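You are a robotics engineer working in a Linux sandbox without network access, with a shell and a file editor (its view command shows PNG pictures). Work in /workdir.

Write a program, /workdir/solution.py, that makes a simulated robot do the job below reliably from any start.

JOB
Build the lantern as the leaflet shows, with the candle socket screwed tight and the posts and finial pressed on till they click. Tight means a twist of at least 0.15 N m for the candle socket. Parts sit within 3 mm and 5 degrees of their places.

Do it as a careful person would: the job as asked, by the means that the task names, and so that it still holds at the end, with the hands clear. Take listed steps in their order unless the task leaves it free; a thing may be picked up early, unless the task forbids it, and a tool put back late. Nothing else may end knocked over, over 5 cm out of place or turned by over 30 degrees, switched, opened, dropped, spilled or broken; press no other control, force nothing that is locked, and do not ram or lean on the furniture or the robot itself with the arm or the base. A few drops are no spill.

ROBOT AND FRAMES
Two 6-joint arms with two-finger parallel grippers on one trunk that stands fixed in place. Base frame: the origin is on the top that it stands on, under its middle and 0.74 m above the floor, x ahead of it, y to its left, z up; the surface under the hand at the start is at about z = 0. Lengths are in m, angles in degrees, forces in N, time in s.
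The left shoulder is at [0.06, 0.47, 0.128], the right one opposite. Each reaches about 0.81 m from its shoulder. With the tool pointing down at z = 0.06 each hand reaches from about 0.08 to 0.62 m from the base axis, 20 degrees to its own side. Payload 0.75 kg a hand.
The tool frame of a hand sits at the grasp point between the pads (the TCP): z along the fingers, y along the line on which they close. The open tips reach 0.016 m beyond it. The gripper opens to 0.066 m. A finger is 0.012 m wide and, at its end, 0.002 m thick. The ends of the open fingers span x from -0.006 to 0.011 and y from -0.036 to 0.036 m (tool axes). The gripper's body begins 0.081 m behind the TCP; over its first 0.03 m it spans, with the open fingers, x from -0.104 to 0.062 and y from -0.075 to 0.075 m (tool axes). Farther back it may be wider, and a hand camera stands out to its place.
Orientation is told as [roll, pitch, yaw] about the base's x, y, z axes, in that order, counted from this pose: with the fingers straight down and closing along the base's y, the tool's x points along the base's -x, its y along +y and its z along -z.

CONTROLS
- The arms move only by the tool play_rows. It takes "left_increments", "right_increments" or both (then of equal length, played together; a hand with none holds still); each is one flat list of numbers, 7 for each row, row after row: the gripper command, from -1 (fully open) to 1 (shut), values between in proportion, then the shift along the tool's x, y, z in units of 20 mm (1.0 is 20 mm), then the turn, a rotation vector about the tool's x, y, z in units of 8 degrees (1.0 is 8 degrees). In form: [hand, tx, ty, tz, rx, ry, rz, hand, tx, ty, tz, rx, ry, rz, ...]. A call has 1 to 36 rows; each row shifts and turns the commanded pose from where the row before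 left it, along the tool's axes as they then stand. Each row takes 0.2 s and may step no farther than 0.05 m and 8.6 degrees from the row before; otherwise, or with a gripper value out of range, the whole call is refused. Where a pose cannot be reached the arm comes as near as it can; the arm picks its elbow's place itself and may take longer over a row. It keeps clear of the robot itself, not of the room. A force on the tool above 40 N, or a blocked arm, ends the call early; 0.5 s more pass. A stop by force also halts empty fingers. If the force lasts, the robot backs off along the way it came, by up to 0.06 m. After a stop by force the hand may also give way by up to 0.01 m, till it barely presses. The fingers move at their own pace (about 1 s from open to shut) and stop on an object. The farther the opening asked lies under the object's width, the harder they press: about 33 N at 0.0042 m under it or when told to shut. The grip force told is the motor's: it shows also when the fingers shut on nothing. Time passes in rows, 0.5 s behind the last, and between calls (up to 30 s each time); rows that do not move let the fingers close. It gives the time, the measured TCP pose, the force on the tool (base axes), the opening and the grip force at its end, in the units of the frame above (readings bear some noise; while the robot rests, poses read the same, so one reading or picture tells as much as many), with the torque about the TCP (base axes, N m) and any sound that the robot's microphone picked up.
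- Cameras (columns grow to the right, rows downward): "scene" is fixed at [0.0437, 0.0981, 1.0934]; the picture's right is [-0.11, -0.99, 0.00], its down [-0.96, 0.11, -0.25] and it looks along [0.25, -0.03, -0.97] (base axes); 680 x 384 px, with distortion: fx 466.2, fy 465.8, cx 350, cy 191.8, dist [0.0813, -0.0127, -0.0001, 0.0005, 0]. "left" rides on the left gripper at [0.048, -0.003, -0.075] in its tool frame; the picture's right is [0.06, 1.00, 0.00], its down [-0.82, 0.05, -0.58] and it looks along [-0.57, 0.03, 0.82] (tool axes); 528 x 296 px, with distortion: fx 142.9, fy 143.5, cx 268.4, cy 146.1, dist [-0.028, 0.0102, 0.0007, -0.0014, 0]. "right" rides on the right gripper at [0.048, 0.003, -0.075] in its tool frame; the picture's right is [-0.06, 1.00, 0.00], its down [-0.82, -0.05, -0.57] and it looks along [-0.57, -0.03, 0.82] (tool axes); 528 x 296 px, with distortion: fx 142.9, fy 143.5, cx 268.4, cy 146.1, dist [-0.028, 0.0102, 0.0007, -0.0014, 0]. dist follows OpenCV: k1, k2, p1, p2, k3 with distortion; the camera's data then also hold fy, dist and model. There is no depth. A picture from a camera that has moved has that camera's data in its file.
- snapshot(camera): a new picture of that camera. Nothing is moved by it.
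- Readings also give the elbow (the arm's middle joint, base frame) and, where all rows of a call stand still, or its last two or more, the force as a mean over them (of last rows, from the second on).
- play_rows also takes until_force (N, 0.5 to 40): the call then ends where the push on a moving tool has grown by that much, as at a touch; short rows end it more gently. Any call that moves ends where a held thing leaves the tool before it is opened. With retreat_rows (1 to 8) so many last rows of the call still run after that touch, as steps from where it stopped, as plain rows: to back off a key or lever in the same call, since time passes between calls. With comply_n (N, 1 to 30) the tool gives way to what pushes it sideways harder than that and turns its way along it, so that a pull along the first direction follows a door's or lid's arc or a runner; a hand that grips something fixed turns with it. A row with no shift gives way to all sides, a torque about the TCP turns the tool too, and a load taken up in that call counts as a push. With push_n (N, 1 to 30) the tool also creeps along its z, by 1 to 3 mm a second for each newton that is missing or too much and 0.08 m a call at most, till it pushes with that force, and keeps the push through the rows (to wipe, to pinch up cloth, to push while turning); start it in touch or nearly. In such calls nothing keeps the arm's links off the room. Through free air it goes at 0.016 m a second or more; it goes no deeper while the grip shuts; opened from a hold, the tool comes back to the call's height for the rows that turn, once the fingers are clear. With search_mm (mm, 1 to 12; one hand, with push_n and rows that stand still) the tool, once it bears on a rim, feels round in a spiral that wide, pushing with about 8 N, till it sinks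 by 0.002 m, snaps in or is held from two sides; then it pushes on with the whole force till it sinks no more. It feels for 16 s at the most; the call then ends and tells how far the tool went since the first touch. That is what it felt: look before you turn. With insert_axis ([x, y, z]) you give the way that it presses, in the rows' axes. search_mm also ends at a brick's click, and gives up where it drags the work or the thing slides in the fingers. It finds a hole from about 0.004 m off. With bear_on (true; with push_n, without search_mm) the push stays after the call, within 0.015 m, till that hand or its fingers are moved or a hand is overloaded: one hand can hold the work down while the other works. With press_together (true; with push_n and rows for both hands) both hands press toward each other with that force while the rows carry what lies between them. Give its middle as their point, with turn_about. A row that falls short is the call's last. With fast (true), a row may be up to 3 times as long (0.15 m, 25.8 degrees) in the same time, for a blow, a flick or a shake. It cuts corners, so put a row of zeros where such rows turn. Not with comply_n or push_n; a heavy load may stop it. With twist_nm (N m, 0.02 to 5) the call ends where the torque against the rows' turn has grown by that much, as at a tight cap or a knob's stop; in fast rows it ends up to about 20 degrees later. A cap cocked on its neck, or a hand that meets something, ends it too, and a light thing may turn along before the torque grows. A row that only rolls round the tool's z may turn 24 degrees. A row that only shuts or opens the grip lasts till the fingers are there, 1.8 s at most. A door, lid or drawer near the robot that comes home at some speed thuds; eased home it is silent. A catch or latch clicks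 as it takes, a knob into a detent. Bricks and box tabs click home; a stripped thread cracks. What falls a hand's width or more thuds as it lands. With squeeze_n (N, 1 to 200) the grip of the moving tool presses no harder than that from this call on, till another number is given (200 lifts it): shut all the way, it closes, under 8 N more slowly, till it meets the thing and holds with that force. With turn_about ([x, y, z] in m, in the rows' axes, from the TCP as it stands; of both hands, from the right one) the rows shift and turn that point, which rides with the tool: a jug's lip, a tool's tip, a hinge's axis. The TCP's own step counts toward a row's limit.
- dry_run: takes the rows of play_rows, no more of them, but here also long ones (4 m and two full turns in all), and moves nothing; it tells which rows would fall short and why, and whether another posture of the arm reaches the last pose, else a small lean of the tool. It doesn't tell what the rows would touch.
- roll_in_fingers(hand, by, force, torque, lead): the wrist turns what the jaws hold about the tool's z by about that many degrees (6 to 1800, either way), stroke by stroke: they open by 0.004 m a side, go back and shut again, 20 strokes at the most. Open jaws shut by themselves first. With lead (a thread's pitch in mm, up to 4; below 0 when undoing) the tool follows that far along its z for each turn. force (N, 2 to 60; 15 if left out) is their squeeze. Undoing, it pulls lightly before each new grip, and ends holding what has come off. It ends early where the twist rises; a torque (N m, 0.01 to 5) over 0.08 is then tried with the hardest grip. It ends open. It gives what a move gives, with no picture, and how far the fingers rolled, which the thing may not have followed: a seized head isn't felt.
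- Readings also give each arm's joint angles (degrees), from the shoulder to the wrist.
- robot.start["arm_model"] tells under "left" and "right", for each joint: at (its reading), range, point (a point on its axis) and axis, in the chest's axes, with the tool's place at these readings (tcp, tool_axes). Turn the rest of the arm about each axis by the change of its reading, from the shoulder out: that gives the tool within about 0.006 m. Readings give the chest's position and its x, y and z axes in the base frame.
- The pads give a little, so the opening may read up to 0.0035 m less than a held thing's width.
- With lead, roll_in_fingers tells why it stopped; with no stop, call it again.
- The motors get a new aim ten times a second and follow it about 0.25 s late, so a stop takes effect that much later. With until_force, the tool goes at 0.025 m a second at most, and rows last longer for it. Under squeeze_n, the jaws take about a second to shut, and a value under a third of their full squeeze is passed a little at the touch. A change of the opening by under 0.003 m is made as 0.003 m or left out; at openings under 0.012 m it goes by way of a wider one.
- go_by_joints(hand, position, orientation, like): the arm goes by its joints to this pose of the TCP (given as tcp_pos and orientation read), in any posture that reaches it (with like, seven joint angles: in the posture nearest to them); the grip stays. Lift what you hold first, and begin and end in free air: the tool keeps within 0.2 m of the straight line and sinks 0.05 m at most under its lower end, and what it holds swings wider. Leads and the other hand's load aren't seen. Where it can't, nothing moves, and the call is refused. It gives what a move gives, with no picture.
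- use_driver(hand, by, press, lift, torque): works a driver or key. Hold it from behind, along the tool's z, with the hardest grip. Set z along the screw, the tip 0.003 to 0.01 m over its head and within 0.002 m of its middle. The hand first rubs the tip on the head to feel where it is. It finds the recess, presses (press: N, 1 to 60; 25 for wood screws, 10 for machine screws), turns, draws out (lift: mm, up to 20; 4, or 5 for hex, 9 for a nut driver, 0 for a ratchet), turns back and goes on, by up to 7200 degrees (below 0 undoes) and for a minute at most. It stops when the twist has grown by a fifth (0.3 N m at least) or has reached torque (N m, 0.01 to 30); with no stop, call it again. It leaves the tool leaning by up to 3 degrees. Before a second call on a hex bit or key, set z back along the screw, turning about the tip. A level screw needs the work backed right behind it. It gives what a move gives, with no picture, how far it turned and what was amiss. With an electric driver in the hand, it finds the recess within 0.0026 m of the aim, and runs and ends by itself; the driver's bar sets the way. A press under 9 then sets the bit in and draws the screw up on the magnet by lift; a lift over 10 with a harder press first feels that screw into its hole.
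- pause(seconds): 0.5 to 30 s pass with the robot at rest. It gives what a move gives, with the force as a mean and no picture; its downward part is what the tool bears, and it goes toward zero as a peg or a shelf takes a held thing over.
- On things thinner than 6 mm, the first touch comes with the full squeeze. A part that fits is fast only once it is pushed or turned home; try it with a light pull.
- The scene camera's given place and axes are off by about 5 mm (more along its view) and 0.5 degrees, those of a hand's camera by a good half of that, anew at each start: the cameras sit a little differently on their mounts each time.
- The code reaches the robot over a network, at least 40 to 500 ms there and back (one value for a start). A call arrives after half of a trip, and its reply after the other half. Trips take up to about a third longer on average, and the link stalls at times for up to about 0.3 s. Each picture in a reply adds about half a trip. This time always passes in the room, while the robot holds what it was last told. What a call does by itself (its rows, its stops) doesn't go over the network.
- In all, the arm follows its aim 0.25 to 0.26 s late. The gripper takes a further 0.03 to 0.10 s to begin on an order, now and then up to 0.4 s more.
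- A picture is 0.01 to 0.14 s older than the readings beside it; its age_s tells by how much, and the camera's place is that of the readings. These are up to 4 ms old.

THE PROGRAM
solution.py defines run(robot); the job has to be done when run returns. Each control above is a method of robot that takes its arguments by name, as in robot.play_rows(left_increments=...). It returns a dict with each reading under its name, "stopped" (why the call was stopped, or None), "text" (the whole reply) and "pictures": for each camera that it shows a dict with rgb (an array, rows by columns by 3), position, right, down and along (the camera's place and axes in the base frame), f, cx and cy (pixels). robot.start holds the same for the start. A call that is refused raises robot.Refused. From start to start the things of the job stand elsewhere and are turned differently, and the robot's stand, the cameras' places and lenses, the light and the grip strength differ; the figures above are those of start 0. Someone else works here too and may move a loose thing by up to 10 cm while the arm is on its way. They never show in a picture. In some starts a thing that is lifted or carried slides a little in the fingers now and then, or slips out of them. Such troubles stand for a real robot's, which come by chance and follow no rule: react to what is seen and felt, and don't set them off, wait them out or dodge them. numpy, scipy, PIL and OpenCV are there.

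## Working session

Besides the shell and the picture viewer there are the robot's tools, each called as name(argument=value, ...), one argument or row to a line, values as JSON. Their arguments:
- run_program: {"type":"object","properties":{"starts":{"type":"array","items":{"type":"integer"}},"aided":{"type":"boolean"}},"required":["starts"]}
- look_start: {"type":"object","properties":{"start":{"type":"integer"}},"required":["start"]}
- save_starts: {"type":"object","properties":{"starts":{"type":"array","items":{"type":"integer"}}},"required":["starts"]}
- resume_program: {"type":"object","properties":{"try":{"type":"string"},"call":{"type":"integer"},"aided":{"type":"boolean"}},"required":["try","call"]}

Start 0 reads:
time: 0.0
left_tcp_pos: [0.3627, 0.2702, 0.2612]
left_orientation: [0.5, 1.0, -0.2]
left_contact_force: [0.4, -0.1, -0.7]
left_ft_torque: [-0.01, -0.01, -0.01]
left_width: 0.066
left_grasp_force: 0.1
left_joint angles: [33.4, 1.8, 0.0, 81.5, 0.1, 97.8, 33.1]
left_elbow: [0.117, 0.4318, 0.4262]
right_tcp_pos: [0.2819, -0.057, 0.2679]
right_orientation: [-1.1, 0.6, 0.5]
right_contact_force: [0.6, 0.7, 0.6]
right_ft_torque: [-0.04, 0.01, -0.02]
right_width: 0.066
right_grasp_force: 0.1
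right_joint angles: [61.8, 27.4, 0.0, 43.1, 0.1, 110.9, 61.2]
right_elbow: [0.1501, -0.3021, 0.367]
chest position: [-0.0001, -0.0001, 0.1279]
chest axes: [[1.0, 0.0, 0.0], [0.0, 1.0, 0.0], [0.0, 0.0, 1.0]]
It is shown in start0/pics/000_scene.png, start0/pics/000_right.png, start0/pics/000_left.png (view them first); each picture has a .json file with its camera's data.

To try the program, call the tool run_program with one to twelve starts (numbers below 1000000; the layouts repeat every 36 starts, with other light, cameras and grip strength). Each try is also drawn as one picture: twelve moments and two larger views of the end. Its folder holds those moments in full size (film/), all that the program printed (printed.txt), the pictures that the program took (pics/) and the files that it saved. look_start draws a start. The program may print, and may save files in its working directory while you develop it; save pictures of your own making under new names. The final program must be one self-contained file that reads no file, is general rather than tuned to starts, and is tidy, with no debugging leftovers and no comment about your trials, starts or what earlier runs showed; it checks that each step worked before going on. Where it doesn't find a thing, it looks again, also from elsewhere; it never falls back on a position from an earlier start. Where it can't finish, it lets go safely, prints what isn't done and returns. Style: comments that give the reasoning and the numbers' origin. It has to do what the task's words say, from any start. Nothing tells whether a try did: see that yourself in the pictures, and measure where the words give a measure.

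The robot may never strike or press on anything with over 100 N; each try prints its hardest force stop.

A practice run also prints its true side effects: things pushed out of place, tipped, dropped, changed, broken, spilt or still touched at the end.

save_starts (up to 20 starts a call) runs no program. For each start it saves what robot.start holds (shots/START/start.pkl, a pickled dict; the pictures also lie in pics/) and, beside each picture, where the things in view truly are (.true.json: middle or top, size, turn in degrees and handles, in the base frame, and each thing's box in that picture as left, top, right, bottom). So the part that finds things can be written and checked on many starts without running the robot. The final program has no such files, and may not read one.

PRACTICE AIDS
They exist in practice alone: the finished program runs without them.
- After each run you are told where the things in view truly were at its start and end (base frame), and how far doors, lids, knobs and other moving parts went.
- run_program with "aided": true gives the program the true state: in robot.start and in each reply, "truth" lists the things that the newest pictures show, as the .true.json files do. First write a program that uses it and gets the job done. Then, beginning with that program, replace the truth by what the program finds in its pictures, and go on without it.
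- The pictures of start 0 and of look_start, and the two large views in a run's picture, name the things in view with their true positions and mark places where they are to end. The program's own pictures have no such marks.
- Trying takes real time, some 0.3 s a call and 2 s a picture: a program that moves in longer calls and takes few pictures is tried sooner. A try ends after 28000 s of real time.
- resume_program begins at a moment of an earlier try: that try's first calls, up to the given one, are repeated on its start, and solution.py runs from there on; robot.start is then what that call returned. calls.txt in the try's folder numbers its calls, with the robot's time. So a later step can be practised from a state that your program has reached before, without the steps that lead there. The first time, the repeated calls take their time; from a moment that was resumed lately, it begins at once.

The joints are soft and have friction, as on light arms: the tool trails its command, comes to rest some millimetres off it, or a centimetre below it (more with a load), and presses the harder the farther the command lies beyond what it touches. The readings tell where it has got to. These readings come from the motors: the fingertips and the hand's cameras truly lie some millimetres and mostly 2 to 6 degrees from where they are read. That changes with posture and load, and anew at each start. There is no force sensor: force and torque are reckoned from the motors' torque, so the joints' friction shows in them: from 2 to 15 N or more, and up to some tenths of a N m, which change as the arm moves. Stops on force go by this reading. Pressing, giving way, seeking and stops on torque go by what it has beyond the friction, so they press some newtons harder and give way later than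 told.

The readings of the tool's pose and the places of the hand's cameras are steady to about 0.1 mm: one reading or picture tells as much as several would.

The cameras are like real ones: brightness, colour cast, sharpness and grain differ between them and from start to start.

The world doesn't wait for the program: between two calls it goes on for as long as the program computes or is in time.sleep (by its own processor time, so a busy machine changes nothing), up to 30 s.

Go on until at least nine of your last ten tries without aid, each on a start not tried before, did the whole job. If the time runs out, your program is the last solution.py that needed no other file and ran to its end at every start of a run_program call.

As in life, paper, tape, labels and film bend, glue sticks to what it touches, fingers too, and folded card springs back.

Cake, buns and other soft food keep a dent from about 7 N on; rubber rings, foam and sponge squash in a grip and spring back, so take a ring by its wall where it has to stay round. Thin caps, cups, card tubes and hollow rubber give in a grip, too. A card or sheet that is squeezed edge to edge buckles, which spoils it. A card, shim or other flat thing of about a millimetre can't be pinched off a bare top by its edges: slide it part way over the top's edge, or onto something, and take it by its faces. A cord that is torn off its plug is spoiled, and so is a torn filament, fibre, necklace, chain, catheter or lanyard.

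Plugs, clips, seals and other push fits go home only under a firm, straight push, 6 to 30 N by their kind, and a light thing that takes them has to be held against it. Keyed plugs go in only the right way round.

```bash
cd /workdir; ls -laR . | head -50; cat start0/pics/*.json; nproc; free -g; python3 -c "import cv2, scipy, numpy; print(cv2.__version__, scipy.__version__, numpy.__version__)"; pip list 2>/dev/null
```

```text
.:
total 16
drwxr-xr-x  4 agent agent 4096 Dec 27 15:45 .
drwxr-xr-x 22 root  root  4096 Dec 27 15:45 ..
drwxr-xr-x  2 agent agent 4096 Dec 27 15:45 pics
drwxr-xr-x  3 agent agent 4096 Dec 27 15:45 start0

./pics:
total 8
drwxr-xr-x 2 agent agent 4096 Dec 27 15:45 .
drwxr-xr-x 4 agent agent 4096 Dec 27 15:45 ..

./start0:
total 12
drwxr-xr-x 3 agent agent 4096 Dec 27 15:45 .
drwxr-xr-x 4 agent agent 4096 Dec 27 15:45 ..
drwxr-xr-x 2 agent agent 4096 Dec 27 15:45 pics

./start0/pics:
total 832
drwxr-xr-x 2 agent agent   4096 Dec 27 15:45 .
drwxr-xr-x 3 agent agent   4096 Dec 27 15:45 ..
-rw-r--r-- 1 agent agent    272 Jan  1  1970 000_left.json
-rw-r--r-- 1 agent agent 238414 Jan  1  1970 000_left.png
-rw-r--r-- 1 agent agent    278 Jan  1  1970 000_right.json
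-rw-r--r-- 1 agent agent 224147 Jan  1  1970 000_right.png
-rw-r--r-- 1 agent agent    278 Jan  1  1970 000_scene.json
-rw-r--r-- 1 agent agent 361838 Jan  1  1970 000_scene.png
{"position": [0.3165, 0.2666, 0.3385], "right": [-0.0554, 0.9984, 0.0096], "down": [0.8266, 0.0405, 0.5613], "along": [0.56, 0.039, -0.8276], "f": 142.9, "cx": 268.4, "cy": 146.1, "fy": 143.5, "dist": [-0.028, 0.0102, 0.0007, -0.0014, 0], "model": "radial", "age_s": 0.05}{"position": [0.2358, -0.0531, 0.3428], "right": [0.0507, 0.9985, -0.0204], "down": [0.8234, -0.0303, 0.5666], "along": [0.5651, -0.0455, -0.8237], "f": 142.9, "cx": 268.4, "cy": 146.1, "fy": 143.5, "dist": [-0.028, 0.0102, 0.0007, -0.0014, 0], "model": "radial", "age_s": 0.05}{"position": [0.0437, 0.0981, 1.0934], "right": [-0.1131, -0.9936, 0.0], "down": [-0.9619, 0.1095, -0.2503], "along": [0.2487, -0.0283, -0.9682], "f": 466.2, "cx": 350.0, "cy": 191.8, "fy": 465.8, "dist": [0.0813, -0.0127, -0.0001, 0.0005, 0], "model": "radial", "age_s": 0.044}2
               total        used        free      shared  buff/cache   available
Mem:               3           0           3           0           0           3
Swap:              0           0           0
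4.12.0 1.16.1 2.3.5
```

View /workdir/start0/pics/000_scene.png

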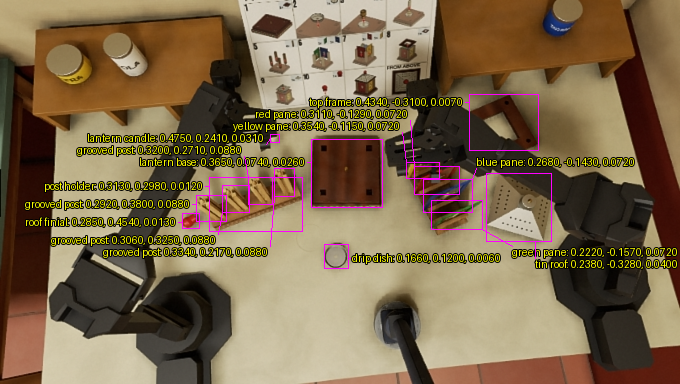

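View /workdir/start0/pics/000_right.png

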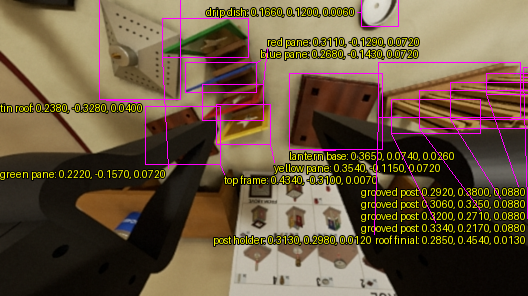

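View /workdir/start0/pics/000_left.png

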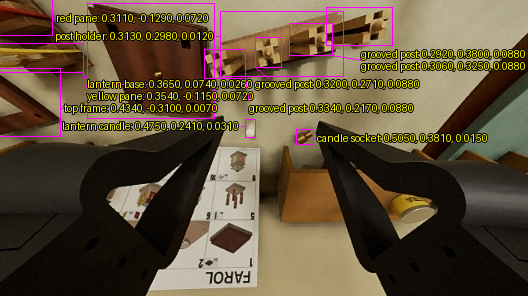

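save_starts(
  starts=[0,1,2,3,4,5,6,7,8,9,10,11,12,13,14,15,16,17,18,19],
)

```text
shots/0: start.pkl, pics/000_scene.true.json, pics/000_right.true.json, pics/000_left.true.json
shots/1: start.pkl, pics/000_scene.true.json, pics/000_right.true.json, pics/000_left.true.json
shots/2: start.pkl, pics/000_scene.true.json, pics/000_right.true.json, pics/000_left.true.json
shots/3: start.pkl, pics/000_scene.true.json, pics/000_right.true.json, pics/000_left.true.json
shots/4: start.pkl, pics/000_scene.true.json, pics/000_right.true.json, pics/000_left.true.json
shots/5: start.pkl, pics/000_scene.true.json, pics/000_right.true.json, pics/000_left.true.json
shots/6: start.pkl, pics/000_scene.true.json, pics/000_right.true.json, pics/000_left.true.json
shots/7: start.pkl, pics/000_scene.true.json, pics/000_right.true.json, pics/000_left.true.json
shots/8: start.pkl, pics/000_scene.true.json, pics/000_right.true.json, pics/000_left.true.json
shots/9: start.pkl, pics/000_scene.true.json, pics/000_right.true.json, pics/000_left.true.json
shots/10: start.pkl, pics/000_scene.true.json, pics/000_right.true.json, pics/000_left.true.json
shots/11: start.pkl, pics/000_scene.true.json, pics/000_right.true.json, pics/000_left.true.json
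shots/12: start.pkl, pics/000_scene.true.json, pics/000_right.true.json, pics/000_left.true.json
shots/13: start.pkl, pics/000_scene.true.json, pics/000_right.true.json, pics/000_left.true.json
shots/14: start.pkl, pics/000_scene.true.json, pics/000_right.true.json, pics/000_left.true.json
shots/15: start.pkl, pics/000_scene.true.json, pics/000_right.true.json, pics/000_left.true.json
shots/16: start.pkl, pics/000_scene.true.json, pics/000_right.true.json, pics/000_left.true.json
shots/17: start.pkl, pics/000_scene.true.json, pics/000_right.true.json, pics/000_left.true.json
shots/18: start.pkl, pics/000_scene.true.json, pics/000_right.true.json, pics/000_left.true.json
shots/19: start.pkl, pics/000_scene.true.json, pics/000_right.true.json, pics/000_left.true.json
```

```bash
cd /workdir; ls -R shots/0; cat shots/0/pics/000_scene.true.json; echo; python3 -c "
import pickle
s=pickle.load(open('shots/0/start.pkl','rb'))
for k,v in s.items():
    if k!='pictures': print(k,repr(v))
print({k:{kk:(vv if kk!='rgb' else vv.shape) for kk,vv in v.items()} for k,v in s['pictures'].items()})
"
```

```text
shots/0:
pics
start.pkl

shots/0/pics:
000_left.json
000_left.png
000_left.true.json
000_right.json
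000_right.png
000_right.true.json
000_scene.json
000_scene.png
000_scene.true.json
{"time_s": 0.0, "things": [{"name": "lantern base", "centre": [0.365, 0.074, 0.026], "size": [0.168, 0.168, 0.052], "yaw": 174.0, "tilt": 0, "foot_top_z": [0.0, 0.052], "box": [311, 139, 382, 207]}, {"name": "drip dish", "centre": [0.166, 0.12, 0.006], "size": [0.056, 0.056, 0.012], "yaw": -153.0, "tilt": 0, "foot_top_z": [0.0, 0.012], "box": [324, 244, 348, 268]}, {"name": "lantern candle", "centre": [0.475, 0.241, 0.031], "size": [0.02, 0.02, 0.061], "yaw": 107.0, "tilt": 0, "foot_top_z": [0.0, 0.061], "box": [270, 134, 279, 142]}, {"name": "blue pane", "centre": [0.268, -0.143, 0.072], "size": [0.096, 0.004, 0.128], "yaw": -72.0, "tilt": 1, "foot_top_z": [0.008, 0.136], "box": [423, 179, 472, 212]}, {"name": "yellow pane", "centre": [0.354, -0.115, 0.072], "size": [0.096, 0.004, 0.128], "yaw": -72.0, "tilt": 1, "foot_top_z": [0.008, 0.136], "box": [406, 162, 439, 178]}, {"name": "red pane", "centre": [0.311, -0.129, 0.072], "size": [0.096, 0.004, 0.128], "yaw": -72.0, "tilt": 1, "foot_top_z": [0.008, 0.136], "box": [414, 166, 459, 194]}, {"name": "green pane", "centre": [0.222, -0.157, 0.072], "size": [0.096, 0.004, 0.128], "yaw": -72.0, "tilt": 1, "foot_top_z": [0.008, 0.136], "box": [431, 200, 482, 229]}, {"name": "top frame", "centre": [0.434, -0.31, 0.007], "size": [0.144, 0.144, 0.013], "yaw": 18.0, "tilt": 0, "foot_top_z": [0.0, 0.013], "box": [469, 94, 538, 150]}, {"name": "tin roof", "centre": [0.238, -0.328, 0.04], "size": [0.132, 0.132, 0.079], "yaw": -23.0, "tilt": 0, "foot_top_z": [0.0, 0.079], "box": [486, 173, 551, 241]}, {"name": "candle socket", "centre": [0.505, 0.381, 0.015], "size": [0.029, 0.029, 0.039], "yaw": 117.0, "tilt": 90, "foot_top_z": [0.0, 0.029]}, {"name":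 "grooved post", "centre": [0.292, 0.38, 0.088], "size": [0.023, 0.023, 0.155], "yaw": -75.0, "tilt": 0, "foot_top_z": [0.01, 0.165], "box": [196, 195, 226, 221]}, {"name": "grooved post", "centre": [0.306, 0.325, 0.088], "size": [0.023, 0.023, 0.155], "yaw": -75.0, "tilt": 0, "foot_top_z": [0.01, 0.165], "box": [222, 185, 249, 212]}, {"name": "grooved post", "centre": [0.32, 0.271, 0.088], "size": [0.023, 0.023, 0.155], "yaw": -75.0, "tilt": 0, "foot_top_z": [0.01, 0.165], "box": [248, 177, 272, 204]}, {"name": "grooved post", "centre": [0.334, 0.217, 0.088], "size": [0.023, 0.023, 0.155], "yaw": -75.0, "tilt": 0, "foot_top_z": [0.01, 0.165], "box": [274, 168, 294, 196]}, {"name": "roof finial", "centre": [0.285, 0.454, 0.013], "size": [0.028, 0.028, 0.034], "yaw": -59.0, "tilt": 82, "foot_top_z": [-0.003, 0.029], "box": [182, 213, 199, 228]}, {"name": "post holder", "centre": [0.313, 0.298, 0.012], "size": [0.216, 0.06, 0.024], "yaw": -75.0, "tilt": 0, "foot_top_z": [0.0, 0.024], "box": [209, 177, 302, 231]}]}
stopped None
text 'time: 0.0\nleft_tcp_pos: [0.3627, 0.2702, 0.2612]\nleft_orientation: [0.5, 1.0, -0.2]\nleft_contact_force: [0.4, -0.1, -0.7]\nleft_ft_torque: [-0.01, -0.01, -0.01]\nleft_width: 0.066\nleft_grasp_force: 0.1\nleft_joint angles: [33.4, 1.8, 0.0, 81.5, 0.1, 97.8, 33.1]\nleft_elbow: [0.117, 0.4318, 0.4262]\nright_tcp_pos: [0.2819, -0.057, 0.2679]\nright_orientation: [-1.1, 0.6, 0.5]\nright_contact_force: [0.6, 0.7, 0.6]\nright_ft_torque: [-0.04, 0.01, -0.02]\nright_width: 0.066\nright_grasp_force: 0.1\nright_joint angles: [61.8, 27.4, 0.0, 43.1, 0.1, 110.9, 61.2]\nright_elbow: [0.1501, -0.3021, 0.367]\nchest position: [-0.0001, -0.0001, 0.1279]\nchest axes: [[1.0, 0.0, 0.0], [0.0, 1.0, 0.0], [0.0, 0.0, 1.0]]'
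time 0.0
left_tcp_pos [0.3627, 0.2702, 0.2612]
left_orientation [0.5, 1.0, -0.2]
left_contact_force [0.4, -0.1, -0.7]
left_ft_torque [-0.01, -0.01, -0.01]
left_width 0.066
left_grasp_force 0.1
left_joint angles [33.4, 1.8, 0.0, 81.5, 0.1, 97.8, 33.1]
left_elbow [0.117, 0.4318, 0.4262]
right_tcp_pos [0.2819, -0.057, 0.2679]
right_orientation [-1.1, 0.6, 0.5]
right_contact_force [0.6, 0.7, 0.6]
right_ft_torque [-0.04, 0.01, -0.02]
right_width 0.066
right_grasp_force 0.1
right_joint angles [61.8, 27.4, 0.0, 43.1, 0.1, 110.9, 61.2]
right_elbow [0.1501, -0.3021, 0.367]
chest position [-0.0001, -0.0001, 0.1279]
chest axes [[1.0, 0.0, 0.0], [0.0, 1.0, 0.0], [0.0, 0.0, 1.0]]
arm_model {'left': {'at': [33.36, 1.76, 0.0, 81.53, 0.11, 97.85, 33.08], 'range': [[-175.0, 175.0], [-104.0, 70.0], [0.0, 0.0], [2.0, 178.0], [-175.0, 175.0], [-105.0, 126.0], [-175.0, 175.0]], 'point': [[0.06, 0.47, -0.048], [0.06, 0.47, 0.0], [0.06, 0.47, 0.0], [0.1174, 0.4322, 0.2981], [0.2833, 0.323, 0.3214], [0.3663, 0.2684, 0.3331], [0.3644, 0.2693, 0.2284]], 'axis': [[0.0, 0.0, -1.0], [0.5499, 0.8352, 0.0], [0.0, 0.0, 0.0], [0.5499, 0.8352, 0.0], [-0.8295, 0.5461, -0.1169], [0.5501, 0.8351, -0.0019], [0.0176, -0.0093, 0.9998]], 'slides': [False, False, False, False, False, False, False], 'tcp': [0.3628, 0.2702, 0.1334], 'tool_axes': [[-0.9998, 0.0042, 0.0168], [0.0043, 0.9999, 0.0092], [-0.0168, 0.0093, -0.9998]]}, 'right': {'at': [61.76, 27.37, 0.0, 43.07, 0.06, 110.86, 61.2], 'range': [[-175.0, 175.0], [-104.0, 70.0], [0.0, 0.0], [2.0, 178.0], [-175.0, 175.0], [-105.0, 126.0], [-175.0, 175.0]], 'point': [[0.06, -0.47, -0.048], [0.06, -0.47, 0.0], [0.06, -0.47, 0.0], [0.1503, -0.3019, 0.2391], [0.2395, -0.1359, 0.306], [0.2841, -0.0529, 0.3395], [0.2828, -0.0549, 0.2348]], 'axis': [[0.0, 0.0, 1.0], [-0.881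, 0.4732, 0.0], [0.0, 0.0, 0.0], [-0.881, 0.4732, 0.0], [0.4459, 0.8301, 0.3348], [-0.8811, 0.4729, 0.001], [-0.0117, -0.0195, -0.9997]], 'slides': [False, False, False, False, False, False, False], 'tcp': [0.2818, -0.0568, 0.1398], 'tool_axes': [[-0.9999, -0.0092, 0.0111], [-0.0094, 0.9998, -0.0194], [-0.0109, -0.0195, -0.9998]]}}
{'scene': {'position': array([0.0437, 0.0981, 1.0934]), 'right': array([-0.1131, -0.9936,  0.    ]), 'down': array([-0.9619,  0.1095, -0.2503]), 'along': array([ 0.2487, -0.0283, -0.9682]), 'f': 466.2, 'cx': 350.0, 'cy': 191.8, 'fy': 465.8, 'dist': array([ 0.0813, -0.0127, -0.0001,  0.0005,  0.    ]), 'model': 'radial', 'age_s': 0.044, 'rgb': (384, 680, 3)}, 'right': {'position': array([ 0.2358, -0.0531,  0.3428]), 'right': array([ 0.0507,  0.9985, -0.0204]), 'down': array([ 0.8234, -0.0303,  0.5666]), 'along': array([ 0.5651, -0.0455, -0.8237]), 'f': 142.9, 'cx': 268.4, 'cy': 146.1, 'fy': 143.5, 'dist': array([-0.028 ,  0.0102,  0.0007, -0.0014,  0.    ]), 'model': 'radial', 'age_s': 0.05, 'rgb': (296, 528, 3)}, 'left': {'position': array([0.3165, 0.2666, 0.3385]), 'right': array([-0.0554,  0.9984,  0.0096]), 'down': array([0.8266, 0.0405, 0.5613]), 'along': array([ 0.56  ,  0.039 , -0.8276]), 'f': 142.9, 'cx': 268.4, 'cy': 146.1, 'fy': 143.5, 'dist': array([-0.028 ,  0.0102,  0.0007, -0.0014,  0.    ]), 'model': 'radial', 'age_s': 0.05, 'rgb': (296, 528, 3)}}
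```

save_starts(
  starts=[20,21,22,23,24,25,26,27,28,29,30,31,32,33,34,35],
)

```text
shots/20: start.pkl, pics/000_scene.true.json, pics/000_right.true.json, pics/000_left.true.json
shots/21: start.pkl, pics/000_scene.true.json, pics/000_right.true.json, pics/000_left.true.json
shots/22: start.pkl, pics/000_scene.true.json, pics/000_right.true.json, pics/000_left.true.json
shots/23: start.pkl, pics/000_scene.true.json, pics/000_right.true.json, pics/000_left.true.json
shots/24: start.pkl, pics/000_scene.true.json, pics/000_right.true.json, pics/000_left.true.json
shots/25: start.pkl, pics/000_scene.true.json, pics/000_right.true.json, pics/000_left.true.json
shots/26: start.pkl, pics/000_scene.true.json, pics/000_right.true.json, pics/000_left.true.json
shots/27: start.pkl, pics/000_scene.true.json, pics/000_right.true.json, pics/000_left.true.json
shots/28: start.pkl, pics/000_scene.true.json, pics/000_right.true.json, pics/000_left.true.json
shots/29: start.pkl, pics/000_scene.true.json, pics/000_right.true.json, pics/000_left.true.json
shots/30: start.pkl, pics/000_scene.true.json, pics/000_right.true.json, pics/000_left.true.json
shots/31: start.pkl, pics/000_scene.true.json, pics/000_right.true.json, pics/000_left.true.json
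shots/32: start.pkl, pics/000_scene.true.json, pics/000_right.true.json, pics/000_left.true.json
shots/33: start.pkl, pics/000_scene.true.json, pics/000_right.true.json, pics/000_left.true.json
shots/34: start.pkl, pics/000_scene.true.json, pics/000_right.true.json, pics/000_left.true.json
shots/35: start.pkl, pics/000_scene.true.json, pics/000_right.true.json, pics/000_left.true.json
```

```bash
cd /workdir; mkdir -p v; cat > up.py <<'E'
import sys,cv2
# up.py src out scale [x0 y0 x1 y1]
im=cv2.imread(sys.argv[1]); s=float(sys.argv[3])
if len(sys.argv)>4:
    x0,y0,x1,y1=map(int,sys.argv[4:8]); im=im[y0:y1,x0:x1]
cv2.imwrite(sys.argv[2],cv2.resize(im,None,fx=s,fy=s,interpolation=cv2.INTER_CUBIC))
E
python3 up.py shots/0/pics/000_scene.png v/a.png 2.8
python3 up.py shots/0/pics/000_scene.png v/b.png 7 230 0 450 115
python3 - <<'E'
import cv2,numpy as np
for g in range(3):
    ims=[cv2.imread(f'shots/{i}/pics/000_scene.png') for i in range(g*12,g*12+12)]
    for i,im in enumerate(ims): cv2.putText(im,str(g*12+i),(5,25),0,0.9,(255,0,255),2)
    cv2.imwrite(f'v/m{g}.png',np.vstack([np.hstack(ims[r*3:r*3+3]) for r in range(4)]))
E
```

```text
(no output)
```

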